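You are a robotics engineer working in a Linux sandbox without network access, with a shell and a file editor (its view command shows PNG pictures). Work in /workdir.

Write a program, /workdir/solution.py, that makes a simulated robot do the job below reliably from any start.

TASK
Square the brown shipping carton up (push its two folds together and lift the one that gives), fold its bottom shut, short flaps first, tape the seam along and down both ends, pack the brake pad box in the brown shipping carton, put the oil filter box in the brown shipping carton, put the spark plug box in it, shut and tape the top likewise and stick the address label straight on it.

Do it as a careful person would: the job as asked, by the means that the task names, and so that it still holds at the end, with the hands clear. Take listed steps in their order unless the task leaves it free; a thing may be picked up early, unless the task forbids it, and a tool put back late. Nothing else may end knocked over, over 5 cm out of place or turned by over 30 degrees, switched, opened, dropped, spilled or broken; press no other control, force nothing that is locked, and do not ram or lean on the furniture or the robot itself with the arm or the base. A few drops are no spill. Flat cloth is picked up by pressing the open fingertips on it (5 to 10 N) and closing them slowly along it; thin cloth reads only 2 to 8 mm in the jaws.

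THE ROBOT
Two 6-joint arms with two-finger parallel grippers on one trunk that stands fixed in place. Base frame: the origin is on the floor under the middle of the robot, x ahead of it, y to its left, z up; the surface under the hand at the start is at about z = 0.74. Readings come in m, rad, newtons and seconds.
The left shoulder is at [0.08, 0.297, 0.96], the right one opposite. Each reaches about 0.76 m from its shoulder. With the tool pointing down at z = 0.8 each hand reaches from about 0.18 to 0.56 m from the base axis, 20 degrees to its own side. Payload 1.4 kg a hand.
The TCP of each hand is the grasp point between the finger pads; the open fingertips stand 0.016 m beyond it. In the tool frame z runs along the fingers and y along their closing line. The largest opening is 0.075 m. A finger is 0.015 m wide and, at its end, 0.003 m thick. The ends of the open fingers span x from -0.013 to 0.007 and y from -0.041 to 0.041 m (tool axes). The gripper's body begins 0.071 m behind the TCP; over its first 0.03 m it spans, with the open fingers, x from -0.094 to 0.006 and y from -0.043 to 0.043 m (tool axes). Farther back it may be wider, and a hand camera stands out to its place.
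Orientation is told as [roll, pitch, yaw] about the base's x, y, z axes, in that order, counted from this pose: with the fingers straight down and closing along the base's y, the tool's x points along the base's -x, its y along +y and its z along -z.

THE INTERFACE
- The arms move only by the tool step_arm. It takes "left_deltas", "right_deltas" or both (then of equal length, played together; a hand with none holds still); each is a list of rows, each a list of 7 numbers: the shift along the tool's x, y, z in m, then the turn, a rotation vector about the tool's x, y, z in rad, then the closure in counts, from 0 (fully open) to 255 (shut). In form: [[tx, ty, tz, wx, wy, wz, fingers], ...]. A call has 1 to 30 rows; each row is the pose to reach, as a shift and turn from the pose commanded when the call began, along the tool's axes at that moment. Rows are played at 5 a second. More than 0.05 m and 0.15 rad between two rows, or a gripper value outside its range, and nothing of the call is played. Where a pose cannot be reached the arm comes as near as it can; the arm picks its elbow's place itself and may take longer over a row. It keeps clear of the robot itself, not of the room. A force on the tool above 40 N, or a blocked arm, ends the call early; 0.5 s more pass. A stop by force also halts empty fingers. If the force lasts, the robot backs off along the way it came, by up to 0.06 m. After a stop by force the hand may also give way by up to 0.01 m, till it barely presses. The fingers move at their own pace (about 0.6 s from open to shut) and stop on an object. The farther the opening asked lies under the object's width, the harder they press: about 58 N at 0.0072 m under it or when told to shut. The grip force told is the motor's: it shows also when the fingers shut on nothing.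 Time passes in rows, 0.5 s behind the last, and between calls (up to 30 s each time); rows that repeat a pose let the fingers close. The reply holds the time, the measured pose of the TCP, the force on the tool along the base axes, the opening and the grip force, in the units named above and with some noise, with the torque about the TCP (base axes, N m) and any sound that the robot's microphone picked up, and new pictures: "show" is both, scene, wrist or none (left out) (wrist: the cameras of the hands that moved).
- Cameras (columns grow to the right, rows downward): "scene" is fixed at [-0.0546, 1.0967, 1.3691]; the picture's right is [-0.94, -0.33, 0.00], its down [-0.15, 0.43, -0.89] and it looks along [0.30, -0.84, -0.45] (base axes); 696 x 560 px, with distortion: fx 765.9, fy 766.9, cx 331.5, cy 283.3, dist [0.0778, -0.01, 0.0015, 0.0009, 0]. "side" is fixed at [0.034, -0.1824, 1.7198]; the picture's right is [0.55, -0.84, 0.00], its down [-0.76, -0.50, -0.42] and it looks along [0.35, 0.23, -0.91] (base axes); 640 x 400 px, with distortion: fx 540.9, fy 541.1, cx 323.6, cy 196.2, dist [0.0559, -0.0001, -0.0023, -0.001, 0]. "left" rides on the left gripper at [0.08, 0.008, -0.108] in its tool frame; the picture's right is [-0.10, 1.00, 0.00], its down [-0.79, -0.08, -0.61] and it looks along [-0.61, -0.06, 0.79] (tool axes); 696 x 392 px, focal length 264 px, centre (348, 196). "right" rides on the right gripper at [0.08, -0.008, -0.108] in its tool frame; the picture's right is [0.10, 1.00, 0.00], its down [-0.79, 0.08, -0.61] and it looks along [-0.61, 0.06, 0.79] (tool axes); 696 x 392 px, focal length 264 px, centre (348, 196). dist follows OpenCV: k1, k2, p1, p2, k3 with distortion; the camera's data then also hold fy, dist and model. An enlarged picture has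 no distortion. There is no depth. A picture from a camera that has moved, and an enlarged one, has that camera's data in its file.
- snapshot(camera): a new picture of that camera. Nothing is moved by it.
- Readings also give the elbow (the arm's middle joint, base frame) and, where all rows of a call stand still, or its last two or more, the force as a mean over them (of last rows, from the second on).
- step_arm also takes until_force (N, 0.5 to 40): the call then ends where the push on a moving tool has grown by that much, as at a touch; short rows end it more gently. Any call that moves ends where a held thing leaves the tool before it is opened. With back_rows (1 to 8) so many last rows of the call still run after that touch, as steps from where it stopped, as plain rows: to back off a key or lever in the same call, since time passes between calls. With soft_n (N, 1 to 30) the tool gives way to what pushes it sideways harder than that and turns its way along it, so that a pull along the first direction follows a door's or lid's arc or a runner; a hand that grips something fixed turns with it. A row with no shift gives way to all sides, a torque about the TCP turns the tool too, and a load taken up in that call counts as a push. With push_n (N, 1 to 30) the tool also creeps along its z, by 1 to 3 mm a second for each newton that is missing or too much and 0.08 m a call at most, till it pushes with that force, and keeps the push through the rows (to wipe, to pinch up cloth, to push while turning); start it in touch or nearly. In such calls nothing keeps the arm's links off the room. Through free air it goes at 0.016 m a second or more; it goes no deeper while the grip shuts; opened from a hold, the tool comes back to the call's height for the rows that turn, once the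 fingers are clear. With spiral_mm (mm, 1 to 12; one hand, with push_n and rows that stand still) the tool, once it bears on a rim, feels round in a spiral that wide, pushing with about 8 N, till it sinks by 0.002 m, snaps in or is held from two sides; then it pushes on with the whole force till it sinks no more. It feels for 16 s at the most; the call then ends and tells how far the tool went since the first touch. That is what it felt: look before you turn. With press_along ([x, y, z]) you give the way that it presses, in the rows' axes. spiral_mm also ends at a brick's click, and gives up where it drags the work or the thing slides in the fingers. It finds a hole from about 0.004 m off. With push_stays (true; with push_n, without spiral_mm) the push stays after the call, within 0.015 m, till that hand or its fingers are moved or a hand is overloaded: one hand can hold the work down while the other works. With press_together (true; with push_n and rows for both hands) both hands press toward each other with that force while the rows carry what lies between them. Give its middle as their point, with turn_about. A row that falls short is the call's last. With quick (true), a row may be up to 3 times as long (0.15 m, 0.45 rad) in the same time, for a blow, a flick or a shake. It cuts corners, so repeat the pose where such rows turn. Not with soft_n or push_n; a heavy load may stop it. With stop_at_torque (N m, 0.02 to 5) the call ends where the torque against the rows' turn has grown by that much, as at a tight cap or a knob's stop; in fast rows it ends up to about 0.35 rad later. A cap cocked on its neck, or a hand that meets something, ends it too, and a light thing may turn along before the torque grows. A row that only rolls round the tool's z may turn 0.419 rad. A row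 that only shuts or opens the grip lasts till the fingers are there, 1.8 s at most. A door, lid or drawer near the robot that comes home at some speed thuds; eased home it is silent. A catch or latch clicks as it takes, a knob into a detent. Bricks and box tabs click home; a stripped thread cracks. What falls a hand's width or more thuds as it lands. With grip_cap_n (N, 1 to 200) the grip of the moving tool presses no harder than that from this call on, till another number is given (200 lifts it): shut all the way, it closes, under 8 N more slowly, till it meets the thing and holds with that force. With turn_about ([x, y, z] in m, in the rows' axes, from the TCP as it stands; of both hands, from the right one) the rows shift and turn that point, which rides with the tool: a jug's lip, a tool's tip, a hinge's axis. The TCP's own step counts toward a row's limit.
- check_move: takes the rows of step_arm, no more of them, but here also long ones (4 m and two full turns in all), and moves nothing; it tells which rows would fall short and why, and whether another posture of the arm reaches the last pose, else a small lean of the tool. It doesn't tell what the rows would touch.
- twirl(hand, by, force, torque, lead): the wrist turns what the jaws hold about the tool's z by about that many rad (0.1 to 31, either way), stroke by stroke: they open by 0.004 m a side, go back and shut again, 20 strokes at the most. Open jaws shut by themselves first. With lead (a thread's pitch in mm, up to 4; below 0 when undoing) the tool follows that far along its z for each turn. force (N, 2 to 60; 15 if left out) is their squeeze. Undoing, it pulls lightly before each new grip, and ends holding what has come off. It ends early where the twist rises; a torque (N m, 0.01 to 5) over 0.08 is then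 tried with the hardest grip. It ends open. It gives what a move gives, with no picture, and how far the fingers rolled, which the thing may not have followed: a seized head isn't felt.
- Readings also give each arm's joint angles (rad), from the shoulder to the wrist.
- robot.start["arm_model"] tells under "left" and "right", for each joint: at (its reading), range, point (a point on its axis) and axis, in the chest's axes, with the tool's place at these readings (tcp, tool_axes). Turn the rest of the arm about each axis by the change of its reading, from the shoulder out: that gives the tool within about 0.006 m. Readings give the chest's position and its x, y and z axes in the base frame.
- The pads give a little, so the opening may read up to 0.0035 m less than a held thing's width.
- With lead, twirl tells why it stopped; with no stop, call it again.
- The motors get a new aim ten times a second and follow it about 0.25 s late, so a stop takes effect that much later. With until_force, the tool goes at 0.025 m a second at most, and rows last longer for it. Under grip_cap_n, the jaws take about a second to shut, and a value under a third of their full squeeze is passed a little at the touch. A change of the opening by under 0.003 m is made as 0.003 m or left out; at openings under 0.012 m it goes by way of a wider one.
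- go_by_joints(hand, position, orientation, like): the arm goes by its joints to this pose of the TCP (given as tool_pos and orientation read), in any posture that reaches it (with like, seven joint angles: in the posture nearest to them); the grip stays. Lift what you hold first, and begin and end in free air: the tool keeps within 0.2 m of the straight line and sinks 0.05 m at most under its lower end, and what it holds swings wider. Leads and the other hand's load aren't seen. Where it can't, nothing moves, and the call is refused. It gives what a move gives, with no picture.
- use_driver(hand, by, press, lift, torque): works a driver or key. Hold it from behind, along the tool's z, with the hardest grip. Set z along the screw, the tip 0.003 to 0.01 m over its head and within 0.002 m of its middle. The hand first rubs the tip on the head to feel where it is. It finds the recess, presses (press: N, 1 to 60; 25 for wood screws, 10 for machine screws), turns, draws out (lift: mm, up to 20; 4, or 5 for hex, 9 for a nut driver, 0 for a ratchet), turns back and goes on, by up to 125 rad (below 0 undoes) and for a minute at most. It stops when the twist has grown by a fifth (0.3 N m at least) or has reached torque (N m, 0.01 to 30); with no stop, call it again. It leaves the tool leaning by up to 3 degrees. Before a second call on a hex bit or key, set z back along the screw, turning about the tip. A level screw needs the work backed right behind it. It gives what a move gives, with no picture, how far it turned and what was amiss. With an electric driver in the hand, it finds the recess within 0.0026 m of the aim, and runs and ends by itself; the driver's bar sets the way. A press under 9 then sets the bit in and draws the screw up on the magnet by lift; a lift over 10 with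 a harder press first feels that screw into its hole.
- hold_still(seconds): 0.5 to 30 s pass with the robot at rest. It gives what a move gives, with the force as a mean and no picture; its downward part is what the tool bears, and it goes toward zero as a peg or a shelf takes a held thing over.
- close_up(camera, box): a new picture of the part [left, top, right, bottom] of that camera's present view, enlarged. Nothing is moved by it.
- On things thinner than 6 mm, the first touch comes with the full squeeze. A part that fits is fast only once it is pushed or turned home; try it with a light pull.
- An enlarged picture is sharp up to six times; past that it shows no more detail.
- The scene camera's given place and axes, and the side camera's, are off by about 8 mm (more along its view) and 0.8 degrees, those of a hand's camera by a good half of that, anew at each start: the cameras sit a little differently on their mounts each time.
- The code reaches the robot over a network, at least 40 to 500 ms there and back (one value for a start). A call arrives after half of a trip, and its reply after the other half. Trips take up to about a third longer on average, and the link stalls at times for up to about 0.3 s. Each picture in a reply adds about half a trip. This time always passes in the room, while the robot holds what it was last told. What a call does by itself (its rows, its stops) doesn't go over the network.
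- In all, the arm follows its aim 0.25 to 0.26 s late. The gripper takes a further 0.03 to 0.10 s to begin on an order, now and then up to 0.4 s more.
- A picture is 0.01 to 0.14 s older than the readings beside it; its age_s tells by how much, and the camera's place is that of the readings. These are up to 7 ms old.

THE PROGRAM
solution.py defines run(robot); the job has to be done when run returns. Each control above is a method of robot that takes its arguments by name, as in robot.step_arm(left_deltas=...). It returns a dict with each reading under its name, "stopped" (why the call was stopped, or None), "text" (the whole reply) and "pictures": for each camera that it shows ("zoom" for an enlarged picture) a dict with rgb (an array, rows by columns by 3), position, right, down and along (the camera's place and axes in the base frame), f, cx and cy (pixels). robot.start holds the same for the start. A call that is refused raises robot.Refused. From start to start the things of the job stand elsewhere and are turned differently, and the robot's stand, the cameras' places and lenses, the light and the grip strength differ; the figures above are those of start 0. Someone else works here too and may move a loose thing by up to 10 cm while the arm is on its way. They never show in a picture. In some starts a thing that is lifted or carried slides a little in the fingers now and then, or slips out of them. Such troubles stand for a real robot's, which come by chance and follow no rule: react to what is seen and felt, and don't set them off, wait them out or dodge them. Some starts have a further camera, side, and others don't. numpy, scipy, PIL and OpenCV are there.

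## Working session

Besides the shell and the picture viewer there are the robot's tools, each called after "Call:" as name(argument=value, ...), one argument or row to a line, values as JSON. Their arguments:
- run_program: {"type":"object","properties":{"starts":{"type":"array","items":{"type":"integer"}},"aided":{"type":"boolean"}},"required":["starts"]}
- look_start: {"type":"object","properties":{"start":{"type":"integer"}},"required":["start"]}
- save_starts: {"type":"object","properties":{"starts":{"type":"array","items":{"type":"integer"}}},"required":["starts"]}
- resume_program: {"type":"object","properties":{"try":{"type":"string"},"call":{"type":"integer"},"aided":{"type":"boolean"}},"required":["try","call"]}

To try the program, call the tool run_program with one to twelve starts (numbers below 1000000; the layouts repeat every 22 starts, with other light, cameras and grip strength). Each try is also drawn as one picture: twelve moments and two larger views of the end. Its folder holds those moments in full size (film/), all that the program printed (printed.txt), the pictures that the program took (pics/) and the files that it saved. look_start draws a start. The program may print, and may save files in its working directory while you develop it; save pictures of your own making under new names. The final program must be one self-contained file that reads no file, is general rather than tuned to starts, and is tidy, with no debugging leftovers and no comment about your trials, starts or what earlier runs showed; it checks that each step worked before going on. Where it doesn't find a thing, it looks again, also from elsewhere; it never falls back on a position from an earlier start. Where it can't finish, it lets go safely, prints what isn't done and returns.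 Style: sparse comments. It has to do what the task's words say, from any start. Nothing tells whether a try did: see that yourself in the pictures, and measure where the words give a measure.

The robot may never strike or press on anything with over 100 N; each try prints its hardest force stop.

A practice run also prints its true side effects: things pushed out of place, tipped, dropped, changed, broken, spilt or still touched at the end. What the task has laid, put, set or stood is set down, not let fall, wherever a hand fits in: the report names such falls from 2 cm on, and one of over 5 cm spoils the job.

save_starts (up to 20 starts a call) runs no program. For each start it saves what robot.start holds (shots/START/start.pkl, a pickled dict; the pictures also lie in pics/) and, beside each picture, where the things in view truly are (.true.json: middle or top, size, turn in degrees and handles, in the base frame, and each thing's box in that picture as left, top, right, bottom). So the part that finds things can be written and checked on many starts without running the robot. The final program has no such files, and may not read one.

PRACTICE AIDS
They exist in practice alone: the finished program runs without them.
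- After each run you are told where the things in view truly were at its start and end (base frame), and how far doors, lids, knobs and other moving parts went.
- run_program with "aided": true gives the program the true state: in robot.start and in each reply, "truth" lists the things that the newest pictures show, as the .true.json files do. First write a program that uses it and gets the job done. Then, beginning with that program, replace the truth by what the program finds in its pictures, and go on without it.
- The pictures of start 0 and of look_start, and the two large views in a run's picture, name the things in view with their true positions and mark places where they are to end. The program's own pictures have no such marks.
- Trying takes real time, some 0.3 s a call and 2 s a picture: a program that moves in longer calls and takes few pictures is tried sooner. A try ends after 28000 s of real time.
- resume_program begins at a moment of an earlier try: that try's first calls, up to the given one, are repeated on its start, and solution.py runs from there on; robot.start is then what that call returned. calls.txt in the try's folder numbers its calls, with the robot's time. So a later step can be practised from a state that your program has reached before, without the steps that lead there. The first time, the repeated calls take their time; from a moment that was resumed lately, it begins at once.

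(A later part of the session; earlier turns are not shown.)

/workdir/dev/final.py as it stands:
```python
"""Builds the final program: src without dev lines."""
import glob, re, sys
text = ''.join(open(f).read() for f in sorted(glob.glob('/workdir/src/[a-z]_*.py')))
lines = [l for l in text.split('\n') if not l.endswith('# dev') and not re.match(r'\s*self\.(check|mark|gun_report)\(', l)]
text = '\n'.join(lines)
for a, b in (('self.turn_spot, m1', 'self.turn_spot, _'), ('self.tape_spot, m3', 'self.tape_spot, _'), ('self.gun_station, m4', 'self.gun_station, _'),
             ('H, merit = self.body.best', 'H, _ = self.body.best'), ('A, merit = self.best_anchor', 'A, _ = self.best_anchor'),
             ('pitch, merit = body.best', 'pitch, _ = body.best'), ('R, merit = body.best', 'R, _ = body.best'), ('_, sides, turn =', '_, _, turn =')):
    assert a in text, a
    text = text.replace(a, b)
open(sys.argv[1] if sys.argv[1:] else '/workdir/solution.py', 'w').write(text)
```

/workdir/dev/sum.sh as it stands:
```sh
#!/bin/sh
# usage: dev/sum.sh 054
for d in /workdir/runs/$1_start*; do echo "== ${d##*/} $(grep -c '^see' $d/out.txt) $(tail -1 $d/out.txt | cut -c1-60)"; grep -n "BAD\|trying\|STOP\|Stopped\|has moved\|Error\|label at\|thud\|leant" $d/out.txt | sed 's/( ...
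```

Call:
run_program(
  starts=[92,82,49,66,31,41,47,76],
  aided=true,
)

```text
start 92: the program ran to its end; ended at 1300 s after 834 calls; force stops 0; side effects: none; picture: runs/070_start92/film.png
truly, at the start (base frame, m): brown shipping carton middle [0.481, 0.116, 0.742], turned -101.0 degrees; brake pad box middle [0.375, 0.45, 0.754], turned 37.0 degrees; brown shipping carton inside top [0.437, 0.125, 0.818], turned -101.0 degrees; oil filter box middle [0.456, 0.333, 0.761], turned -177.0 degrees; spark plug box middle [0.308, 0.228, 0.752], turned -133.0 degrees; address label middle [0.419, -0.251, 0.815], turned -82.0 degrees; brown shipping carton back bottom flap middle [0.365, -0.014, 0.751], turned to 0.0 degrees (shut 90.0, open 0.0); brown shipping carton right bottom flap middle [0.363, -0.045, 0.744], turned to -0.0 degrees (shut 90.0, open 0.0); brown shipping carton back wall middle [0.453, -0.031, 0.751], turned to 178.0 degrees (shut 90.0, open 0.0); brown shipping carton right wall middle [0.447, -0.061, 0.744], turned to 2.0 degrees (shut 90.0, open 0.0); brown shipping carton front bottom flap middle [0.393, 0.133, 0.742], turned to 0.0 degrees (shut 90.0, open 0.0); label feeder middle [0.445, -0.248, 0.777], turned -82.0 degrees; brown shipping carton left bottom flap middle [0.403, 0.162, 0.748], turned to 0.0 degrees (shut 90.0, open 0.0); brown shipping carton right top flap middle [0.53, -0.077, 0.744], turned to -0.0 degrees (shut 90.0, open 0.0); brown shipping carton back top flap middle [0.54, -0.048, 0.751], turned to 0.0 degrees (shut 90.0, open 0.0); brown shipping carton left wall middle [0.486, 0.146, 0.748], turned to 2.0 degrees (shut 90.0, open 0.0)
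truly, at the end (base frame, m): brown shipping carton middle [0.463, 0.018, 0.792], turned -92.0 degrees; brake pad box middle [0.357, 0.071, 0.761], turned -93.0 degrees; brown shipping carton inside top [0.386, 0.022, 0.748], turned -92.0 degrees; oil filter box middle [0.419, 0.014, 0.765], turned 89.0 degrees; spark plug box middle [0.359, -0.035, 0.76], turned 88.0 degrees; address label middle [0.36, 0.021, 0.845], turned -1.0 degrees; label feeder middle [0.445, -0.248, 0.777], turned -83.0 degrees; brown shipping carton left wall middle [0.39, 0.125, 0.792], turned to 87.4 degrees (shut 90.0, open 0.0); brown shipping carton left top flap middle [0.39, 0.087, 0.839], turned to 89.9 degrees (shut 90.0, open 0.0); red tape gun middle [0.539, -0.485, 0.769], turned 14.0 degrees; brown shipping carton back top flap middle [0.347, 0.017, 0.843], turned to 90.2 degrees (shut 90.0, open 0.0); brown shipping carton right wall middle [0.381, -0.088, 0.792], turned to 87.4 degrees (shut 90.0, open 0.0); brown shipping carton left bottom flap middle [0.39, 0.087, 0.745], turned to 89.7 degrees (shut 90.0, open 0.0); brown shipping carton right top flap middle [0.381, -0.05, 0.839], turned to 89.9 degrees (shut 90.0, open 0.0); brown shipping carton front top flap middle [0.425, 0.02, 0.843], turned to 90.2 degrees (shut 90.0, open 0.0); brown shipping carton back wall middle [0.309, 0.018, 0.792], turned to 92.6 degrees (shut 90.0, open 0.0)
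truly, parts that move: brown shipping carton back bottom flap turns from 90 (shut) to 0 (open) degrees: 0 at the start, 0 to 90.3 on the way, 90 at the end; brown shipping carton right bottom flap turns from 90 (shut) to 0 (open) degrees: -0 at the start, -0 to 151.6 on the way, 89.7 at the end; brown shipping carton back wall turns from 90 (shut) to 0 (open) degrees: 178 at the start, 45 to 178 on the way, 92.6 at the end; brown shipping carton right wall turns from 90 (shut) to 0 (open) degrees: 2 at the start, 2 to 135 on the way, 87.4 at the end; brown shipping carton front bottom flap turns from 90 (shut) to 0 (open) degrees: 0 at the start, 0 to 90.3 on the way, 90 at the end; brown shipping carton left bottom flap turns from 90 (shut) to 0 (open) degrees: 0 at the start, 0 to 150.3 on the way, 89.7 at the end; brown shipping carton right top flap turns from 90 (shut) to 0 (open) degrees: -0 at the start, -39.5 to 150.7 on the way, 89.9 at the end; brown shipping carton back top flap turns from 90 (shut) to 0 (open) degrees: 0 at the start, -0.6 to 90.3 on the way, 90.2 at the end
[('39_stick', 834)] The carton is packed, taped and labelled.

start 82: the program ran to its end; ended at 1252 s after 827 calls; force stops 0; side effects: none; picture: runs/070_start82/film.png
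truly, at the start (base frame, m): brown shipping carton middle [0.418, 0.034, 0.742], turned -76.0 degrees; brake pad box middle [0.39, 0.229, 0.754], turned 144.0 degrees; brown shipping carton inside top [0.375, 0.023, 0.818], turned -76.0 degrees; oil filter box middle [0.636, -0.092, 0.761], turned 138.0 degrees; spark plug box middle [0.594, 0.152, 0.752], turned -113.0 degrees; address label middle [0.505, -0.283, 0.815], turned -91.0 degrees; brown shipping carton back bottom flap middle [0.369, -0.133, 0.751], turned to 0.0 degrees (shut 90.0, open 0.0); brown shipping carton left bottom flap middle [0.328, 0.043, 0.748], turned to 0.0 degrees (shut 90.0, open 0.0); brown shipping carton left wall middle [0.41, 0.063, 0.748], turned to 2.0 degrees (shut 90.0, open 0.0); brown shipping carton front bottom flap middle [0.332, 0.012, 0.742], turned to 0.0 degrees (shut 90.0, open 0.0); brown shipping carton back wall middle [0.455, -0.111, 0.751], turned to 178.0 degrees (shut 90.0, open 0.0); brown shipping carton left top flap middle [0.493, 0.084, 0.748], turned to 0.0 degrees (shut 90.0, open 0.0); brown shipping carton front top flap middle [0.504, 0.056, 0.742], turned to 0.0 degrees (shut 90.0, open 0.0); brown shipping carton back top flap middle [0.541, -0.089, 0.751], turned to 0.0 degrees (shut 90.0, open 0.0); label feeder middle [0.531, -0.283, 0.777], turned -91.0 degrees
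truly, at the end (base frame, m): brown shipping carton middle [0.483, 0.02, 0.792], turned -91.0 degrees; brake pad box middle [0.379, 0.068, 0.761], turned 88.0 degrees; brown shipping carton inside top [0.407, 0.021, 0.748], turned -91.0 degrees; oil filter box middle [0.44, 0.003, 0.767], turned 178.0 degrees; spark plug box middle [0.379, -0.034, 0.76], turned -90.0 degrees; address label middle [0.383, 0.022, 0.845], turned 0.0 degrees; brown shipping carton left wall middle [0.408, 0.125, 0.792], turned to 87.6 degrees (shut 90.0, open 0.0); brown shipping carton left top flap middle [0.409, 0.087, 0.839], turned to 89.9 degrees (shut 90.0, open 0.0); label feeder middle [0.531, -0.283, 0.777], turned -91.0 degrees; brown shipping carton back top flap middle [0.368, 0.016, 0.843], turned to 90.3 degrees (shut 90.0, open 0.0); red tape gun middle [0.569, -0.476, 0.769], turned -16.0 degrees; brown shipping carton left bottom flap middle [0.409, 0.087, 0.745], turned to 89.7 degrees (shut 90.0, open 0.0); brown shipping carton right wall middle [0.405, -0.089, 0.792], turned to 87.6 degrees (shut 90.0, open 0.0); brown shipping carton right top flap middle [0.404, -0.051, 0.839], turned to 89.9 degrees (shut 90.0, open 0.0); brown shipping carton front top flap middle [0.445, 0.02, 0.843], turned to 90.2 degrees (shut 90.0, open 0.0); brown shipping carton back wall middle [0.33, 0.016, 0.792], turned to 92.4 degrees (shut 90.0, open 0.0)
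truly, parts that move: brown shipping carton back bottom flap turns from 90 (shut) to 0 (open) degrees: 0 at the start, 0 to 90.3 on the way, 90 at the end; brown shipping carton left bottom flap turns from 90 (shut) to 0 (open) degrees: 0 at the start, 0 to 151.6 on the way, 89.7 at the end; brown shipping carton left wall turns from 90 (shut) to 0 (open) degrees: 2 at the start, 2 to 135 on the way, 87.6 at the end; brown shipping carton front bottom flap turns from 90 (shut) to 0 (open) degrees: 0 at the start, 0 to 90.3 on the way, 90 at the end; brown shipping carton back wall turns from 90 (shut) to 0 (open) degrees: 178 at the start, 45 to 178 on the way, 92.4 at the end; brown shipping carton left top flap turns from 90 (shut) to 0 (open) degrees: 0 at the start, -52.8 to 146.2 on the way, 89.9 at the end; brown shipping carton front top flap turns from 90 (shut) to 0 (open) degrees: 0 at the start, -9.2 to 90.3 on the way, 90.2 at the end; brown shipping carton back top flap turns from 90 (shut) to 0 (open) degrees: 0 at the start, -0.6 to 90.3 on the way, 90.3 at the end
[('37_stick', 827)] The carton is packed, taped and labelled.

start 49: the program ran to its end; ended at 1290 s after 890 calls; force stops 0; side effects: none; picture: runs/070_start49/film.png
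truly, at the start (base frame, m): brown shipping carton middle [0.378, 0.035, 0.742], turned -83.0 degrees; brake pad box middle [0.407, 0.219, 0.754], turned 141.0 degrees; brown shipping carton inside top [0.334, 0.029, 0.818], turned -83.0 degrees; oil filter box middle [0.606, 0.286, 0.761], turned 99.0 degrees; spark plug box middle [0.267, 0.338, 0.752], turned 69.0 degrees; address label middle [0.509, -0.316, 0.815], turned -98.0 degrees; brown shipping carton back bottom flap middle [0.309, -0.125, 0.751], turned to 0.0 degrees (shut 90.0, open 0.0); brown shipping carton front bottom flap middle [0.29, 0.023, 0.742], turned to 0.0 degrees (shut 90.0, open 0.0); brown shipping carton left bottom flap middle [0.29, 0.054, 0.748], turned to 0.0 degrees (shut 90.0, open 0.0); brown shipping carton back wall middle [0.397, -0.114, 0.751], turned to 178.0 degrees (shut 90.0, open 0.0); brown shipping carton left wall middle [0.374, 0.065, 0.748], turned to 2.0 degrees (shut 90.0, open 0.0); brown shipping carton back top flap middle [0.485, -0.102, 0.751], turned to 0.0 degrees (shut 90.0, open 0.0); brown shipping carton front top flap middle [0.466, 0.046, 0.742], turned to 0.0 degrees (shut 90.0, open 0.0); brown shipping carton left top flap middle [0.458, 0.076, 0.748], turned to 0.0 degrees (shut 90.0, open 0.0); leaflet middle [0.653, -0.007, 0.873], turned -87.0 degrees; label feeder middle [0.534, -0.319, 0.777], turned -98.0 degrees
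truly, at the end (base frame, m): brown shipping carton middle [0.466, 0.02, 0.792], turned -92.0 degrees; address label middle [0.365, 0.025, 0.845], turned 0.0 degrees; red tape gun middle [0.416, -0.491, 0.769], turned -4.0 degrees; brown shipping carton left wall middle [0.393, 0.126, 0.792], turned to 87.5 degrees (shut 90.0, open 0.0); brown shipping carton left top flap middle [0.393, 0.088, 0.839], turned to 90.0 degrees (shut 90.0, open 0.0); label feeder middle [0.534, -0.319, 0.777], turned -98.0 degrees; brown shipping carton back top flap middle [0.351, 0.018, 0.843], turned to 90.3 degrees (shut 90.0, open 0.0); brown shipping carton right wall middle [0.386, -0.087, 0.792], turned to 87.5 degrees (shut 90.0, open 0.0); brown shipping carton right top flap middle [0.386, -0.049, 0.839], turned to 90.0 degrees (shut 90.0, open 0.0); brown shipping carton front top flap middle [0.428, 0.022, 0.843], turned to 90.2 degrees (shut 90.0, open 0.0); brown shipping carton back wall middle [0.313, 0.019, 0.792], turned to 92.5 degrees (shut 90.0, open 0.0)
truly, parts that move: brown shipping carton back bottom flap turns from 90 (shut) to 0 (open) degrees: 0 at the start, -1.2 to 90.3 on the way, 90 at the end; brown shipping carton front bottom flap turns from 90 (shut) to 0 (open) degrees: 0 at the start, -1.3 to 90.3 on the way, 90 at the end; brown shipping carton left bottom flap turns from 90 (shut) to 0 (open) degrees: 0 at the start, 0 to 149.6 on the way, 89.7 at the end; brown shipping carton back wall turns from 90 (shut) to 0 (open) degrees: 178 at the start, 45 to 178 on the way, 92.5 at the end; brown shipping carton left wall turns from 90 (shut) to 0 (open) degrees: 2 at the start, 2 to 135 on the way, 87.5 at the end; brown shipping carton back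 top flap turns from 90 (shut) to 0 (open) degrees: 0 at the start, 0 to 90.3 on the way, 90.3 at the end; brown shipping carton front top flap turns from 90 (shut) to 0 (open) degrees: 0 at the start, -7.5 to 90.3 on the way, 90.2 at the end; brown shipping carton left top flap turns from 90 (shut) to 0 (open) degrees: 0 at the start, -46.8 to 146.3 on the way, 90 at the end
[('38_stick', 890)] The carton is packed, taped and labelled.

start 66: the program ran to its end; ended at 1069 s after 783 calls; force stops 0; side effects: none; picture: runs/070_start66/film.png
truly, at the start (base frame, m): brown shipping carton middle [0.347, 0.117, 0.742], turned -102.0 degrees; brake pad box middle [0.38, 0.291, 0.754], turned 161.0 degrees; brown shipping carton inside top [0.303, 0.127, 0.818], turned -102.0 degrees; oil filter box middle [0.512, 0.064, 0.761], turned 162.0 degrees; spark plug box middle [0.313, 0.41, 0.752], turned -6.0 degrees; address label middle [0.369, -0.284, 0.815], turned -101.0 degrees; brown shipping carton back bottom flap middle [0.228, -0.01, 0.751], turned to 0.0 degrees (shut 90.0, open 0.0); brown shipping carton back wall middle [0.315, -0.029, 0.751], turned to 178.0 degrees (shut 90.0, open 0.0); brown shipping carton back top flap middle [0.402, -0.048, 0.751], turned to 0.0 degrees (shut 90.0, open 0.0); brown shipping carton front bottom flap middle [0.26, 0.136, 0.742], turned to 0.0 degrees (shut 90.0, open 0.0); brown shipping carton left bottom flap middle [0.27, 0.165, 0.748], turned to 0.0 degrees (shut 90.0, open 0.0); brown shipping carton left wall middle [0.353, 0.147, 0.748], turned to 2.0 degrees (shut 90.0, open 0.0); brown shipping carton front top flap middle [0.434, 0.098, 0.742], turned to 0.0 degrees (shut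 90.0, open 0.0); brown shipping carton left top flap middle [0.436, 0.129, 0.748], turned to 0.0 degrees (shut 90.0, open 0.0); label feeder middle [0.395, -0.289, 0.777], turned -101.0 degrees; leaflet middle [0.686, -0.041, 0.873], turned -89.0 degrees
truly, at the end (base frame, m): brown shipping carton middle [0.464, 0.021, 0.792], turned -92.0 degrees; brake pad box middle [0.359, 0.073, 0.761], turned -92.0 degrees; brown shipping carton inside top [0.388, 0.024, 0.748], turned -92.0 degrees; oil filter box middle [0.423, 0.012, 0.766], turned 178.0 degrees; spark plug box middle [0.361, -0.031, 0.76], turned 87.0 degrees; address label middle [0.359, 0.027, 0.845], turned -2.0 degrees; label feeder middle [0.395, -0.289, 0.777], turned -101.0 degrees; red tape gun middle [0.431, -0.471, 0.769], turned 0.0 degrees; brown shipping carton left wall middle [0.391, 0.128, 0.792], turned to 87.7 degrees (shut 90.0, open 0.0); brown shipping carton left top flap middle [0.391, 0.089, 0.839], turned to 90.0 degrees (shut 90.0, open 0.0); brown shipping carton back top flap middle [0.349, 0.019, 0.843], turned to 90.3 degrees (shut 90.0, open 0.0); brown shipping carton left bottom flap middle [0.391, 0.089, 0.745], turned to 89.7 degrees (shut 90.0, open 0.0); brown shipping carton right wall middle [0.384, -0.086, 0.792], turned to 87.7 degrees (shut 90.0, open 0.0); brown shipping carton front top flap middle [0.426, 0.022, 0.843], turned to 90.2 degrees (shut 90.0, open 0.0); brown shipping carton right top flap middle [0.384, -0.048, 0.839], turned to 90.0 degrees (shut 90.0, open 0.0); brown shipping carton back wall middle [0.311, 0.02, 0.792], turned to 92.3 degrees (shut 90.0, open 0.0)
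truly, parts that move: brown shipping carton back bottom flap turns from 90 (shut) to 0 (open) degrees: 0 at the start, 0 to 90.3 on the way, 90 at the end; brown shipping carton back wall turns from 90 (shut) to 0 (open) degrees: 178 at the start, 45 to 178 on the way, 92.3 at the end; brown shipping carton back top flap turns from 90 (shut) to 0 (open) degrees: 0 at the start, 0 to 90.3 on the way, 90.3 at the end; brown shipping carton front bottom flap turns from 90 (shut) to 0 (open) degrees: 0 at the start, 0 to 90.3 on the way, 90 at the end; brown shipping carton left bottom flap turns from 90 (shut) to 0 (open) degrees: 0 at the start, 0 to 154.6 on the way, 89.7 at the end; brown shipping carton left wall turns from 90 (shut) to 0 (open) degrees: 2 at the start, 2 to 135 on the way, 87.7 at the end; brown shipping carton front top flap turns from 90 (shut) to 0 (open) degrees: 0 at the start, -8.9 to 90.3 on the way, 90.2 at the end; brown shipping carton left top flap turns from 90 (shut) to 0 (open) degrees: 0 at the start, -52.2 to 146.3 on the way, 90 at the end
[('37_stick', 783)] The carton is packed, taped and labelled.

start 31: the program ran to its end; ended at 1044 s after 725 calls; force stops 1, the hardest at 40 N; side effects: none; picture: runs/070_start31/film.png
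truly, at the start (base frame, m): brown shipping carton middle [0.376, -0.032, 0.742], turned -92.0 degrees; brake pad box middle [0.375, 0.159, 0.754], turned 140.0 degrees; brown shipping carton inside top [0.332, -0.031, 0.818], turned -92.0 degrees; oil filter box middle [0.536, 0.102, 0.761], turned 113.0 degrees; spark plug box middle [0.498, 0.316, 0.752], turned 149.0 degrees; address label middle [0.501, -0.386, 0.815], turned -91.0 degrees; brown shipping carton back wall middle [0.371, -0.182, 0.751], turned to 178.0 degrees (shut 90.0, open 0.0); brown shipping carton back bottom flap middle [0.282, -0.179, 0.751], turned to 0.0 degrees (shut 90.0, open 0.0); brown shipping carton back top flap middle [0.46, -0.185, 0.751], turned to 0.0 degrees (shut 90.0, open 0.0); brown shipping carton left bottom flap middle [0.293, 0.001, 0.748], turned to 0.0 degrees (shut 90.0, open 0.0); brown shipping carton left wall middle [0.377, -0.002, 0.748], turned to 2.0 degrees (shut 90.0, open 0.0); brown shipping carton front bottom flap middle [0.288, -0.029, 0.742], turned to 0.0 degrees (shut 90.0, open 0.0); brown shipping carton front top flap middle [0.465, -0.035, 0.742], turned to 0.0 degrees (shut 90.0, open 0.0); brown shipping carton left top flap middle [0.462, -0.005, 0.748], turned to 0.0 degrees (shut 90.0, open 0.0); label feeder middle [0.527, -0.387, 0.777], turned -91.0 degrees; red tape gun middle [0.447, -0.532, 0.769], turned 1.0 degrees
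truly, at the end (base frame, m): brown shipping carton middle [0.463, 0.02, 0.792], turned -92.0 degrees; brake pad box middle [0.36, 0.072, 0.761], turned 87.0 degrees; brown shipping carton inside top [0.386, 0.022, 0.748], turned -92.0 degrees; oil filter box middle [0.422, 0.011, 0.766], turned -2.0 degrees; spark plug box middle [0.356, -0.032, 0.76], turned 88.0 degrees; address label middle [0.358, 0.027, 0.845], turned 0.0 degrees; red tape gun middle [0.442, -0.532, 0.769], turned 0.0 degrees; label feeder middle [0.527, -0.387, 0.777], turned -91.0 degrees; brown shipping carton left wall middle [0.389, 0.126, 0.792], turned to 87.6 degrees (shut 90.0, open 0.0); brown shipping carton left top flap middle [0.389, 0.088, 0.839], turned to 90.0 degrees (shut 90.0, open 0.0); brown shipping carton back top flap middle [0.347, 0.018, 0.843], turned to 90.3 degrees (shut 90.0, open 0.0); brown shipping carton right wall middle [0.382, -0.087, 0.792], turned to 87.6 degrees (shut 90.0, open 0.0); brown shipping carton left bottom flap middle [0.389, 0.088, 0.745], turned to 89.7 degrees (shut 90.0, open 0.0); brown shipping carton right top flap middle [0.382, -0.049, 0.839], turned to 90.0 degrees (shut 90.0, open 0.0); brown shipping carton front top flap middle [0.424, 0.021, 0.843], turned to 90.2 degrees (shut 90.0, open 0.0); brown shipping carton back wall middle [0.309, 0.019, 0.792], turned to 92.4 degrees (shut 90.0, open 0.0)
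truly, parts that move: brown shipping carton back wall turns from 90 (shut) to 0 (open) degrees: 178 at the start, 45 to 178 on the way, 92.4 at the end; brown shipping carton back bottom flap turns from 90 (shut) to 0 (open) degrees: 0 at the start, 0 to 90.3 on the way, 90 at the end; brown shipping carton back top flap turns from 90 (shut) to 0 (open) degrees: 0 at the start, -0.8 to 90.3 on the way, 90.3 at the end; brown shipping carton left bottom flap turns from 90 (shut) to 0 (open) degrees: 0 at the start, 0 to 155.4 on the way, 89.7 at the end; brown shipping carton left wall turns from 90 (shut) to 0 (open) degrees: 2 at the start, 2 to 135 on the way, 87.6 at the end; brown shipping carton front bottom flap turns from 90 (shut) to 0 (open) degrees: 0 at the start, 0 to 90.4 on the way, 90 at the end; brown shipping carton front top flap turns from 90 (shut) to 0 (open) degrees: 0 at the start, -8.1 to 90.3 on the way, 90.2 at the end; brown shipping carton left top flap turns from 90 (shut) to 0 (open) degrees: 0 at the start, -52.4 to 146.3 on the way, 90 at the end
[('37_stick', 725)] The carton is packed, taped and labelled.

start 41: the program ran to its end; ended at 1219 s after 877 calls; force stops 0; side effects: none; picture: runs/070_start41/film.png
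truly, at the start (base frame, m): brown shipping carton middle [0.499, -0.122, 0.742], turned -70.0 degrees; brake pad box middle [0.48, 0.065, 0.754], turned 175.0 degrees; brown shipping carton inside top [0.457, -0.137, 0.818], turned -70.0 degrees; oil filter box middle [0.694, 0.119, 0.761], turned -124.0 degrees; spark plug box middle [0.532, 0.154, 0.752], turned 86.0 degrees; address label middle [0.568, -0.441, 0.815], turned -114.0 degrees; brown shipping carton front bottom flap middle [0.416, -0.152, 0.742], turned to 0.0 degrees (shut 90.0, open 0.0); brown shipping carton left bottom flap middle [0.409, -0.123, 0.748], turned to 0.0 degrees (shut 90.0, open 0.0); brown shipping carton back bottom flap middle [0.467, -0.293, 0.751], turned to 0.0 degrees (shut 90.0, open 0.0); brown shipping carton right bottom flap middle [0.481, -0.32, 0.744], turned to -0.0 degrees (shut 90.0, open 0.0); brown shipping carton left wall middle [0.489, -0.094, 0.748], turned to 2.0 degrees (shut 90.0, open 0.0); brown shipping carton back wall middle [0.55, -0.263, 0.751], turned to 178.0 degrees (shut 90.0, open 0.0); brown shipping carton right wall middle [0.561, -0.291, 0.744], turned to 2.0 degrees (shut 90.0, open 0.0); brown shipping carton left top flap middle [0.569, -0.065, 0.748], turned to 0.0 degrees (shut 90.0, open 0.0); brown shipping carton front top flap middle [0.583, -0.092, 0.742], turned to 0.0 degrees (shut 90.0, open 0.0); brown shipping carton back top flap middle [0.634, -0.233, 0.751], turned to 0.0 degrees (shut 90.0, open 0.0)
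truly, at the end (base frame, m): brown shipping carton middle [0.504, 0.021, 0.792], turned -92.0 degrees; address label middle [0.404, 0.026, 0.845], turned -2.0 degrees; brown shipping carton left wall middle [0.431, 0.128, 0.792], turned to 87.6 degrees (shut 90.0, open 0.0); brown shipping carton left top flap middle [0.431, 0.089, 0.839], turned to 90.0 degrees (shut 90.0, open 0.0); label feeder middle [0.591, -0.452, 0.777], turned -114.0 degrees; brown shipping carton back top flap middle [0.389, 0.019, 0.843], turned to 90.3 degrees (shut 90.0, open 0.0); brown shipping carton right wall middle [0.424, -0.086, 0.792], turned to 87.6 degrees (shut 90.0, open 0.0); brown shipping carton back wall middle [0.351, 0.02, 0.792], turned to 92.4 degrees (shut 90.0, open 0.0); brown shipping carton right top flap middle [0.424, -0.048, 0.839], turned to 90.0 degrees (shut 90.0, open 0.0); brown shipping carton front top flap middle [0.466, 0.023, 0.843], turned to 90.2 degrees (shut 90.0, open 0.0); red tape gun middle [0.519, -0.647, 0.769], turned -2.0 degrees; brown shipping carton back bottom flap middle [0.389, 0.019, 0.742], turned to 90.0 degrees (shut 90.0, open 0.0)
truly, parts that move: brown shipping carton front bottom flap turns from 90 (shut) to 0 (open) degrees: 0 at the start, 0 to 90.4 on the way, 90 at the end; brown shipping carton left bottom flap turns from 90 (shut) to 0 (open) degrees: 0 at the start, 0 to 156.2 on the way, 89.8 at the end; brown shipping carton back bottom flap turns from 90 (shut) to 0 (open) degrees: 0 at the start, 0 to 90.4 on the way, 90 at the end; brown shipping carton right bottom flap turns from 90 (shut) to 0 (open) degrees: -0 at the start, -0 to 147.3 on the way, 89.7 at the end; brown shipping carton left wall turns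 from 90 (shut) to 0 (open) degrees: 2 at the start, 2 to 135 on the way, 87.6 at the end; brown shipping carton back wall turns from 90 (shut) to 0 (open) degrees: 178 at the start, 45 to 178 on the way, 92.4 at the end; brown shipping carton right wall turns from 90 (shut) to 0 (open) degrees: 2 at the start, 2 to 135 on the way, 87.6 at the end; brown shipping carton left top flap turns from 90 (shut) to 0 (open) degrees: 0 at the start, -45 to 146.3 on the way, 90 at the end
[('37_stick', 876)] The carton is packed, taped and labelled.

start 47: the program ran to its end; ended at 1506 s after 926 calls; force stops 0; side effects: none; picture: runs/070_start47/film.png
truly, at the start (base frame, m): brown shipping carton middle [0.423, -0.062, 0.742], turned -97.0 degrees; brake pad box middle [0.496, 0.211, 0.754], turned 80.0 degrees; brown shipping carton inside top [0.379, -0.057, 0.818], turned -97.0 degrees; oil filter box middle [0.519, 0.075, 0.761], turned 72.0 degrees; spark plug box middle [0.404, 0.26, 0.752], turned -132.0 degrees; address label middle [0.475, -0.426, 0.815], turned -97.0 degrees; brown shipping carton back bottom flap middle [0.317, -0.2, 0.751], turned to 0.0 degrees (shut 90.0, open 0.0); brown shipping carton back wall middle [0.405, -0.211, 0.751], turned to 178.0 degrees (shut 90.0, open 0.0); brown shipping carton front bottom flap middle [0.335, -0.051, 0.742], turned to 0.0 degrees (shut 90.0, open 0.0); brown shipping carton left bottom flap middle [0.343, -0.022, 0.748], turned to 0.0 degrees (shut 90.0, open 0.0); brown shipping carton left wall middle [0.427, -0.032, 0.748], turned to 2.0 degrees (shut 90.0, open 0.0); brown shipping carton back top flap middle [0.493, -0.222, 0.751], turned to 0.0 degrees (shut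 90.0, open 0.0); brown shipping carton front top flap middle [0.511, -0.073, 0.742], turned to 0.0 degrees (shut 90.0, open 0.0); brown shipping carton left top flap middle [0.511, -0.042, 0.748], turned to 0.0 degrees (shut 90.0, open 0.0); label feeder middle [0.501, -0.429, 0.777], turned -97.0 degrees
truly, at the end (base frame, m): brown shipping carton middle [0.466, 0.019, 0.792], turned -92.0 degrees; brake pad box middle [0.362, 0.073, 0.761], turned -93.0 degrees; brown shipping carton inside top [0.389, 0.023, 0.748], turned -92.0 degrees; oil filter box middle [0.424, 0.009, 0.766], turned -93.0 degrees; spark plug box middle [0.358, -0.033, 0.76], turned -92.0 degrees; address label middle [0.361, 0.025, 0.845], turned -2.0 degrees; red tape gun middle [0.396, -0.543, 0.769], turned -7.0 degrees; label feeder middle [0.501, -0.429, 0.777], turned -97.0 degrees; brown shipping carton left wall middle [0.393, 0.126, 0.792], turned to 87.4 degrees (shut 90.0, open 0.0); brown shipping carton left top flap middle [0.393, 0.088, 0.839], turned to 90.0 degrees (shut 90.0, open 0.0); brown shipping carton back top flap middle [0.35, 0.018, 0.843], turned to 90.3 degrees (shut 90.0, open 0.0); brown shipping carton left bottom flap middle [0.393, 0.088, 0.745], turned to 89.7 degrees (shut 90.0, open 0.0); brown shipping carton right wall middle [0.384, -0.087, 0.792], turned to 87.4 degrees (shut 90.0, open 0.0); brown shipping carton front top flap middle [0.427, 0.021, 0.843], turned to 90.2 degrees (shut 90.0, open 0.0); brown shipping carton back wall middle [0.312, 0.019, 0.792], turned to 92.6 degrees (shut 90.0, open 0.0); brown shipping carton right top flap middle [0.384, -0.049, 0.839], turned to 90.0 degrees (shut 90.0, open 0.0)
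truly, parts that move: brown shipping carton back bottom flap turns from 90 (shut) to 0 (open) degrees: 0 at the start, -0.9 to 90.3 on the way, 90 at the end; brown shipping carton back wall turns from 90 (shut) to 0 (open) degrees: 178 at the start, 45 to 178 on the way, 92.6 at the end; brown shipping carton front bottom flap turns from 90 (shut) to 0 (open) degrees: 0 at the start, -1.3 to 90.4 on the way, 90 at the end; brown shipping carton left bottom flap turns from 90 (shut) to 0 (open) degrees: 0 at the start, 0 to 154.2 on the way, 89.7 at the end; brown shipping carton left wall turns from 90 (shut) to 0 (open) degrees: 2 at the start, 2 to 135 on the way, 87.4 at the end; brown shipping carton back top flap turns from 90 (shut) to 0 (open) degrees: 0 at the start, -0.2 to 90.3 on the way, 90.3 at the end; brown shipping carton front top flap turns from 90 (shut) to 0 (open) degrees: 0 at the start, -7.3 to 90.3 on the way, 90.2 at the end; brown shipping carton left top flap turns from 90 (shut) to 0 (open) degrees: 0 at the start, -47.3 to 146.2 on the way, 90 at the end
[('43_stick', 926)] The carton is packed, taped and labelled.

start 76: the program ran to its end; ended at 1250 s after 854 calls; force stops 0; side effects: none; picture: runs/070_start76/film.png
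truly, at the start (base frame, m): brown shipping carton middle [0.477, -0.066, 0.742], turned -106.0 degrees; brake pad box middle [0.477, 0.188, 0.754], turned 87.0 degrees; brown shipping carton inside top [0.434, -0.054, 0.818], turned -106.0 degrees; oil filter box middle [0.3, 0.135, 0.761], turned 54.0 degrees; spark plug box middle [0.392, 0.135, 0.752], turned 65.0 degrees; address label middle [0.47, -0.42, 0.815], turned -108.0 degrees; brown shipping carton back bottom flap middle [0.351, -0.186, 0.751], turned to 0.0 degrees (shut 90.0, open 0.0); brown shipping carton back wall middle [0.436, -0.21, 0.751], turned to 178.0 degrees (shut 90.0, open 0.0); brown shipping carton front bottom flap middle [0.392, -0.042, 0.742], turned to 0.0 degrees (shut 90.0, open 0.0); brown shipping carton back top flap middle [0.522, -0.235, 0.751], turned to 0.0 degrees (shut 90.0, open 0.0); brown shipping carton left bottom flap middle [0.404, -0.014, 0.748], turned to 0.0 degrees (shut 90.0, open 0.0); brown shipping carton left wall middle [0.485, -0.037, 0.748], turned to 2.0 degrees (shut 90.0, open 0.0); brown shipping carton front top flap middle [0.563, -0.09, 0.742], turned to 0.0 degrees (shut 90.0, open 0.0); brown shipping carton left top flap middle [0.567, -0.06, 0.748], turned to 0.0 degrees (shut 90.0, open 0.0); label feeder middle [0.494, -0.428, 0.777], turned -108.0 degrees; leaflet middle [0.727, -0.299, 0.873], turned -92.0 degrees
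truly, at the end (base frame, m): brown shipping carton middle [0.468, 0.022, 0.792], turned -90.0 degrees; address label middle [0.363, 0.022, 0.845], turned 2.0 degrees; label feeder middle [0.494, -0.428, 0.777], turned -108.0 degrees; brown shipping carton left wall middle [0.391, 0.126, 0.792], turned to 87.4 degrees (shut 90.0, open 0.0); brown shipping carton left top flap middle [0.392, 0.087, 0.839], turned to 90.0 degrees (shut 90.0, open 0.0); red tape gun middle [0.473, -0.624, 0.769], turned -10.0 degrees; brown shipping carton back top flap middle [0.352, 0.015, 0.843], turned to 90.3 degrees (shut 90.0, open 0.0); brown shipping carton right wall middle [0.391, -0.088, 0.792], turned to 87.4 degrees (shut 90.0, open 0.0); brown shipping carton front top flap middle [0.429, 0.022, 0.843], turned to 90.2 degrees (shut 90.0, open 0.0); brown shipping carton right top flap middle [0.389, -0.05, 0.839], turned to 90.0 degrees (shut 90.0, open 0.0); brown shipping carton back wall middle [0.314, 0.016, 0.792], turned to 92.6 degrees (shut 90.0, open 0.0)
truly, parts that move: brown shipping carton back bottom flap turns from 90 (shut) to 0 (open) degrees: 0 at the start, 0 to 90.4 on the way, 90 at the end; brown shipping carton back wall turns from 90 (shut) to 0 (open) degrees: 178 at the start, 45 to 178 on the way, 92.6 at the end; brown shipping carton front bottom flap turns from 90 (shut) to 0 (open) degrees: 0 at the start, 0 to 90.4 on the way, 90 at the end; brown shipping carton back top flap turns from 90 (shut) to 0 (open) degrees: 0 at the start, -0.7 to 90.3 on the way, 90.3 at the end; brown shipping carton left bottom flap turns from 90 (shut) to 0 (open) degrees: 0 at the start, 0 to 155.3 on the way, 89.7 at the end; brown shipping carton left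 wall turns from 90 (shut) to 0 (open) degrees: 2 at the start, 2 to 135 on the way, 87.4 at the end; brown shipping carton front top flap turns from 90 (shut) to 0 (open) degrees: 0 at the start, -8.8 to 90.3 on the way, 90.2 at the end; brown shipping carton left top flap turns from 90 (shut) to 0 (open) degrees: 0 at the start, -49.5 to 146.3 on the way, 90 at the end
[('37_stick', 853)] The carton is packed, taped and labelled.
```

```bash
cd /workdir; sh dev/sum.sh 070 2>&1 | cut -c1-200 | head -60; grep -h -A1 redder runs/070_*/out.txt | grep -v '^--' | cut -c1-150 | grep -v "^see\|^[0-9]" | head -50; cd dev; python3 q15.py 070
```

```text
== 070_start31 72 The carton is packed, taped and labelled.
24:  STOP 57 stopped in row 24 (left hand): the held thing left the tool; the commanded pose is now the
25:  msg 57 heard: thud
26:trying to bring the goods to hand: stopped in row 24 (left hand): the held thing left the tool; the commanded pose is now the m
54:  STOP 132 stopped in row 4 (right hand): the force on the tool passed its limit at 40 N (the reading
55:trying to square the carton: stopped in row 4 (right hand): the force on the tool passed its limit at 40 N 
356:label at [-0.0295  0.0059  0.    ] [0.114 0.075] 0.0
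== 070_start41 76 The carton is packed, taped and labelled.
23:the brake pad box has moved
84:BAD 22 #246 carton 0.78 2 0 0 0 0 -2 0 0 0 0 0 -7 -10 2s
87:BAD 23 #253 carton 0.75 2 0 0 0 0 -2 0 0 0 0 0 -7 -10 2s
367:label at [-0.0261  0.0018  0.    ] [0.111 0.072] 0.0
== 070_start47 88 The carton is packed, taped and labelled.
25:the brake pad box has moved
36:  STOP 88 stopped in row 3 (left hand): the held thing left the tool; the commanded pose is now the 
37:trying to bring the goods to hand: stopped in row 3 (left hand): the held thing left the tool; the commanded pose is now the me
72:trying to square the carton: the fingers have slipped off the fold
87:trying to square the carton: the fingers have slipped off the fold
94:trying to square the carton: the fingers have slipped off the fold
225:BAD 49 #507 carton 0.38 1 -1 0 0 0 -2 0 0 0 0 0 -1 0 3s
395:BAD 87 #858 carton 0.40 1 0 0 0 0 0 0 0 0 0 0 0 0 2s
418:label at [-0.0301  0.0044  0.    ] [0.111 0.072] 0.0
== 070_start49 69 The carton is packed, taped and labelled.
86:BAD 21 #235 carton 0.63 -1 -1 0 -1 0 0 0 0 0 1 1 9 6 2s
91:BAD 22 #242 carton 0.89 -1 -1 0 0 0 -1 0 0 0 1 0 9 6 3s
100:BAD 23 #259 carton 0.86 0 0 0 0 0 -1 -2 0 0 -2 0 8 6 2s
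105:BAD 24 #266 carton 0.84 -1 -1 0 0 0 0 -2 0 0 2 0 8 6 2s
112:BAD 25 #280 carton 0.65 -2 -4 -3 0 0 0 -2 0 0 0 0 8 6 2s
113:BAD 25 #280 spark plug box -0.01 0 -1 0 1s
117:BAD 26 #286 carton 0.75 -1 0 0 -1 0 0 -2 0 0 -1 0 8 6 2s
123:BAD 27 #300 carton 0.68 -1 0 0 -1 0 -2 -1 0 0 -1 0 7 6 1s
124:BAD 27 #300 spark plug box -0.01 0 -1 0 1s
129:BAD 28 #307 spark plug box -0.01 0 -1 0 1s
130:BAD 29 #325 carton 0.81 0 1 0 0 0 -2 0 0 0 -1 0 7 6 1s
378:label at [-0.0259  0.0047  0.    ] [0.111 0.075] 0.0
== 070_start66 74 The carton is packed, taped and labelled.
70:BAD 17 #184 gun 0.00 379 -552 36 1s
351:BAD 75 #754 feeder 0.34 397 -288 -12 1s
360:label at [-0.0304  0.005   0.    ] [0.072 0.111] 0.0
== 070_start76 75 The carton is packed, taped and labelled.
364:label at [-0.029   0.0033  0.    ] [0.075 0.113] 2.5
== 070_start82 78 The carton is packed, taped and labelled.
44:BAD 12 #123 carton 0.61 1 4 1 16 0 0 0 0 0 0 0 0 0 1s
379:label at [-0.025   0.0054  0.    ] [0.111 0.075] 0.0
== 070_start92 77 The carton is packed, taped and labelled.
278:BAD 58 #587 carton 0.77 1 0 0 0 0 -8 0 0 0 0 0 0 0 1s
390:label at [-0.0275  0.0024  0.    ] [0.111 0.075] 0.0
redder [13.0 12.0 14.0 24.0 23.0 23.0 21.0 20.0 20.0 20.0 20.0 19.0 19.0 18.0 19.0 20.0 21.0]
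redder [14.0 12.0 11.0 22.0 20.0 20.0 22.0 21.0 20.0 20.0 19.0 19.0 19.0 19.0 23.0 21.0 23.0]
redder [-- 14.0 13.0 25.0 25.0 23.0 17.0 17.0 17.0 17.0 17.0 18.0 17.0 19.0 19.0 19.0 21.0]
redder [-- 14.0 13.0 25.0 25.0 23.0 19.0 19.0 19.0 17.0 17.0 18.0 17.0 19.0 19.0 19.0 21.0]
redder [13.0 11.0 11.0 24.0 24.0 22.0 19.0 19.0 19.0 19.0 19.0 19.0 20.0 19.0 20.0 19.0 23.0]
redder [14.0 13.0 18.0 24.0 22.0 21.0 23.0 21.0 20.0 20.0 19.0 17.0 18.0 18.0 19.0 19.0 22.0]
redder [14.0 11.0 13.0 21.0 17.0 15.0 23.0 23.0 22.0 23.0 19.0 19.0 19.0 21.0 22.0 22.0 23.0]
redder [13.0 15.0 16.0 19.0 13.0 16.0 23.0 22.0 23.0 23.0 21.0 21.0 22.0 22.0 22.0 16.0 22.0]
redder [16.0 16.0 13.0 16.0 14.0 15.0 23.0 22.0 22.0 22.0 22.0 21.0 21.0 22.0 21.0 22.0 26.0]
redder [14.0 19.0 17.0 20.0 18.0 18.0 23.0 22.0 23.0 21.0 23.0 21.0 21.0 20.0 20.0 20.0 22.0]
redder [13.0 13.0 12.0 19.0 17.0 16.0 23.0 21.0 21.0 22.0 21.0 20.0 20.0 -- -- -- 16.0]
redder [13.0 13.0 12.0 19.0 17.0 16.0 23.0 21.0 21.0 22.0 21.0 20.0 20.0 21.0 20.0 19.0 20.0]
redder [-- 14.0 14.0 23.0 21.0 21.0 19.0 18.0 17.0 18.0 19.0 19.0 19.0 20.0 20.0 20.0 22.0]
redder [-- 14.0 14.0 23.0 21.0 21.0 19.0 18.0 17.0 18.0 19.0 19.0 19.0 20.0 20.0 20.0 22.0]
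redder [13.0 11.0 11.0 21.0 17.0 16.0 23.0 21.0 17.0 18.0 19.0 19.0 20.0 21.0 22.0 22.0 22.0]
redder [12.0 12.0 12.0 23.0 23.0 25.0 22.0 20.0 18.0 18.0 23.0 18.0 18.0 19.0 19.0 19.0 19.0]
redder [16.0 18.0 18.0 25.0 24.0 23.0 28.0 19.0 20.0 20.0 20.0 20.0 20.0 20.0 20.0 20.0 22.0]
redder [13.0 14.0 15.0 22.0 18.0 16.0 22.0 22.0 22.0 22.0 21.0 21.0 16.0 8.0 9.0 22.0 23.0]
redder [16.0 16.0 17.0 16.0 16.0 16.0 19.0 14.0 11.0 10.0 9.0 9.0 9.0 10.0 9.0 10.0 16.0]
```

View /tmp/m.png

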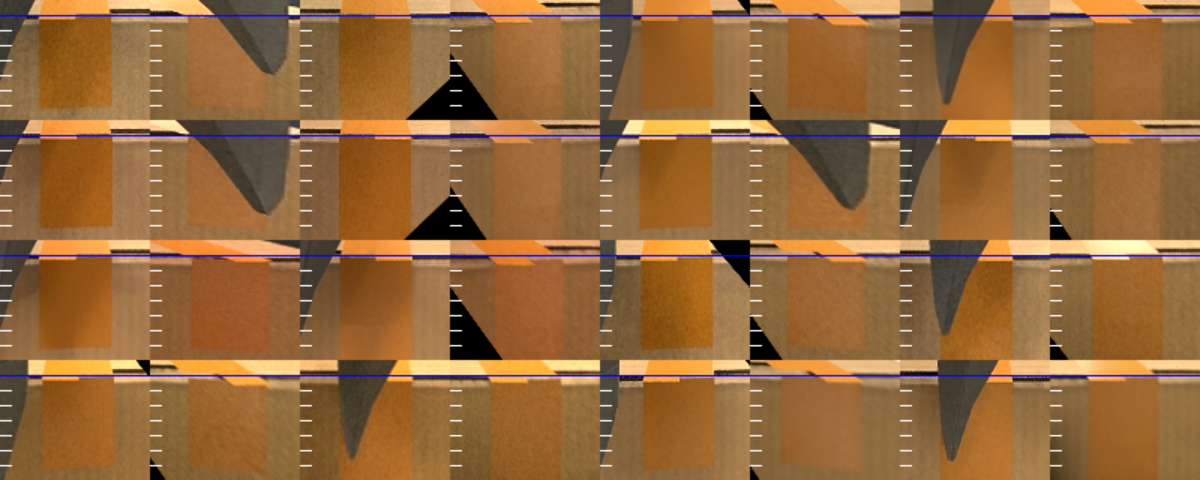

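```bash
cd /workdir && python3 dev/final.py; python3 -c "import solution"; python3 dev/lint.py; cp solution.py dev/solution_071.py; rm -rf dev/src_071; cp -r src dev/src_071; wc solution.py; grep -n "# dev\|truth\|open(\|pickle\|self.check\|self.mark\|gun_report" solution.py; diff dev/solution_068.py solution.py; tail -8 solution.py
```

```text
max line 166 []
  2399  15133 125921 solution.py
1351,1352c1351,1352
<     def colours(self, points):
<         """What each of the last pictures shows at these points, or NaN where they are hidden."""
---
>     def colours(self, points, normals=None):
>         """What each of the last pictures shows at these points, masked where they are hidden or their face is seen edge-on."""
1356a1357,1359
>             if normals is not None:
>                 sight = view.T[:3, 3] - points
>                 shown &= ((sight * normals).sum(-1) > 0.25 * np.linalg.norm(sight, axis=-1)).ravel()
1733c1736
<     NEAR_END = [(-0.119, -0.047, 0, 0, 0), (-0.119, -0.047, 0, 5.5, 0), (-0.119, -0.02, 0, 5, -1), (-0.119, -0.002, 2, 3, -1),
---
>     NEAR_END = [(-0.119, -0.055, 0, 0, 0), (-0.119, -0.055, 0, 5.5, 0), (-0.119, -0.02, 0, 5, -1), (-0.119, -0.002, 2, 3, -1),
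1737,1739c1740,1744
<     FAR_EDGE = [(0.105, 0.012, 42, 1, 1), (0.124, 0.008, 42, 0.5, 0), (0.128, 0, 42, 0.5, 0), (0.132, -0.008, 42, 0.5, 0)]
<     FAR_END = [(0.121, -0.008, 42, -3, 0.5), (0.121, -0.028, 42, -5, 1), (0.121, -0.047, 42, -5, 1)]
<     CUT = [(0.143, -0.045, 42, 0, 0), (0.16, -0.02, 35, 0.5, 0), (0.19, 0.02, 25, 1, 0), (0.21, 0.04, 20, 1, 0)]
---
>     FAR_EDGE = [(0.105, 0.012, 42, 1, 1), (0.124, 0.008, 42, 0.5, 0), (0.127, 0, 45, 0.5, 0), (0.129, -0.008, 47, 0.5, 0),
>                 (0.132, -0.016, 48, 0.5, 0)]
>     # The blade clears the wall at a lean of over 42 degrees, and bites at less.
>     FAR_END = [(0.121, -0.013, 48, -3, 0.5), (0.121, -0.021, 48, -5, 0.5), (0.121, -0.051, 48, -5, 1), (0.123, -0.051, 36, -5, 0)]
>     CUT = [(0.145, -0.045, 38, 0, 0), (0.16, -0.02, 35, 0.5, 0), (0.19, 0.02, 25, 1, 0), (0.21, 0.04, 20, 1, 0)]
1829c1834
<         way = [solve("right", self.gun_at(L, *row[:3]) @ self.H)[0] for row in (self.FAR_EDGE[1], self.FAR_END[-1], self.CUT[-1])]
---
>         way = [solve("right", self.gun_at(L, *row[:3]) @ self.H)[0] for row in (self.FAR_EDGE[1], self.FAR_END[-2], self.CUT[-1])]
1838c1843
<         way = [self.gun_at(L, *row[:3]) @ self.GRASP for row in ((-0.15, -0.047, 0), self.NEAR_HALF[0], self.FAR_END[-1], self.CUT[-1])]
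---
>         way = [self.gun_at(L, *row[:3]) @ self.GRASP for row in ((-0.15, -0.055, 0), self.NEAR_HALF[0], self.FAR_END[-2], self.CUT[-1])]
1858c1863
<             body.move(right=[self.gun_at(L, -0.14, height, 0) @ self.H for height in (0.02, -0.047)[share == 1:]])
---
>             body.move(right=[self.gun_at(L, -0.14, height, 0) @ self.H for height in (0.02, -0.055)[share == 1:]])
1883,1887c1888,1893
<         body.heard.clear()
<         for k, row in enumerate(self.FAR_EDGE):
<             if k < 2 or self.roller(L)[2] > LID + 0.003:
<                 self.roll(L, [row])
<         self.roll(L, self.FAR_END)
---
>         for row in self.FAR_EDGE:
>             self.roll(L, [row])
>             if self.roller(L)[2] < LID - 0.006:
>                 break
>         sag = np.clip(LID + row[1] - self.roller(L)[2], -0.008, 0.015)
>         self.roll(shifted(L, sag * UP), self.FAR_END)
1890c1896
<             if "snap" in body.heard:
---
>             if body.heard[-1] == "snap":
1895,1896c1901,1902
<     def inspect(self):
<         """Looks whether tape, which is redder than card, runs along the seam and down both ends."""
---
>     def inspect(self, tail):
>         """Looks whether tape, which is redder than card or else glares, runs along the seam and so far down both ends."""
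1906,1908c1912,1916
<         way = [(sign * (LENGTH / 2 + BOARD), LID - 0.02) for sign in (-1, 1)] + [(along, LID) for along in np.linspace(-0.09, 0.09, 5)]
<         points = [[(across, *spot) for across in (-0.008, 0, 0.008, -0.05, -0.042, 0.042, 0.05)] for spot in way]
<         redder = np.ma.masked_all(len(way))
---
>         way = [(sign * (LENGTH / 2 + BOARD), LID - depth) for sign in (-1, 1) for depth in np.arange(0.012, tail, 0.02)]
>         way += [(along, LID) for along in np.linspace(-0.098, 0.098, 11)]
>         points = [[(across, *spot) for across in (-0.012, 0, 0.012, -0.05, -0.042, 0.042, 0.05)] for spot in way]
>         normals = [[UP if height == LID else np.sign(along) * L[:3, 1]] for along, height in way]
>         contrast = np.ma.masked_all(len(way))
1912,1914c1920,1923
<             red = self.eyes.colours(apply(self.carton.level(), points))[..., 0]
<             redder = np.ma.vstack([redder, np.ma.median(red[..., :3], -1) - np.ma.median(red[..., 3:], -1)]).max(0)
<             if redder.filled(0).min() > 0.04:
---
>             colours = self.eyes.colours(apply(self.carton.level(), points), normals)
>             excess = np.ma.median(colours[:, :, :3], 2) - np.ma.median(colours[:, :, 3:], 2)
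>             contrast = np.ma.vstack([contrast, excess[..., 0] + 0.3 * excess[..., 2].clip(0)]).max(0)
>             if contrast.filled(0).min() > 0.05:
1916c1925
<         if redder.filled(1).min() < 0.04:
---
>         if contrast.filled(1).min() < 0.05:
2324c2333
<         def act(_):
---
>         def act(failures):
2330c2339
<                 self.taper.inspect()
---
>                 self.taper.inspect(0.06 if failures < 2 else 0.04)
2336c2345
<         self.achieve("tape the seam", lambda: self.carton.upper_end() in self.taped, act)
---
>         self.achieve("tape the seam", lambda: self.carton.upper_end() in self.taped, act, 5)
            except Failed as trouble:
                print(f"Stopped: {trouble}. Not done: {', '.join(list(steps)[k:])}.")
                return self.let_go()
        print("The carton is packed, taped and labelled.")


def run(robot):
    Job(robot).run()
```

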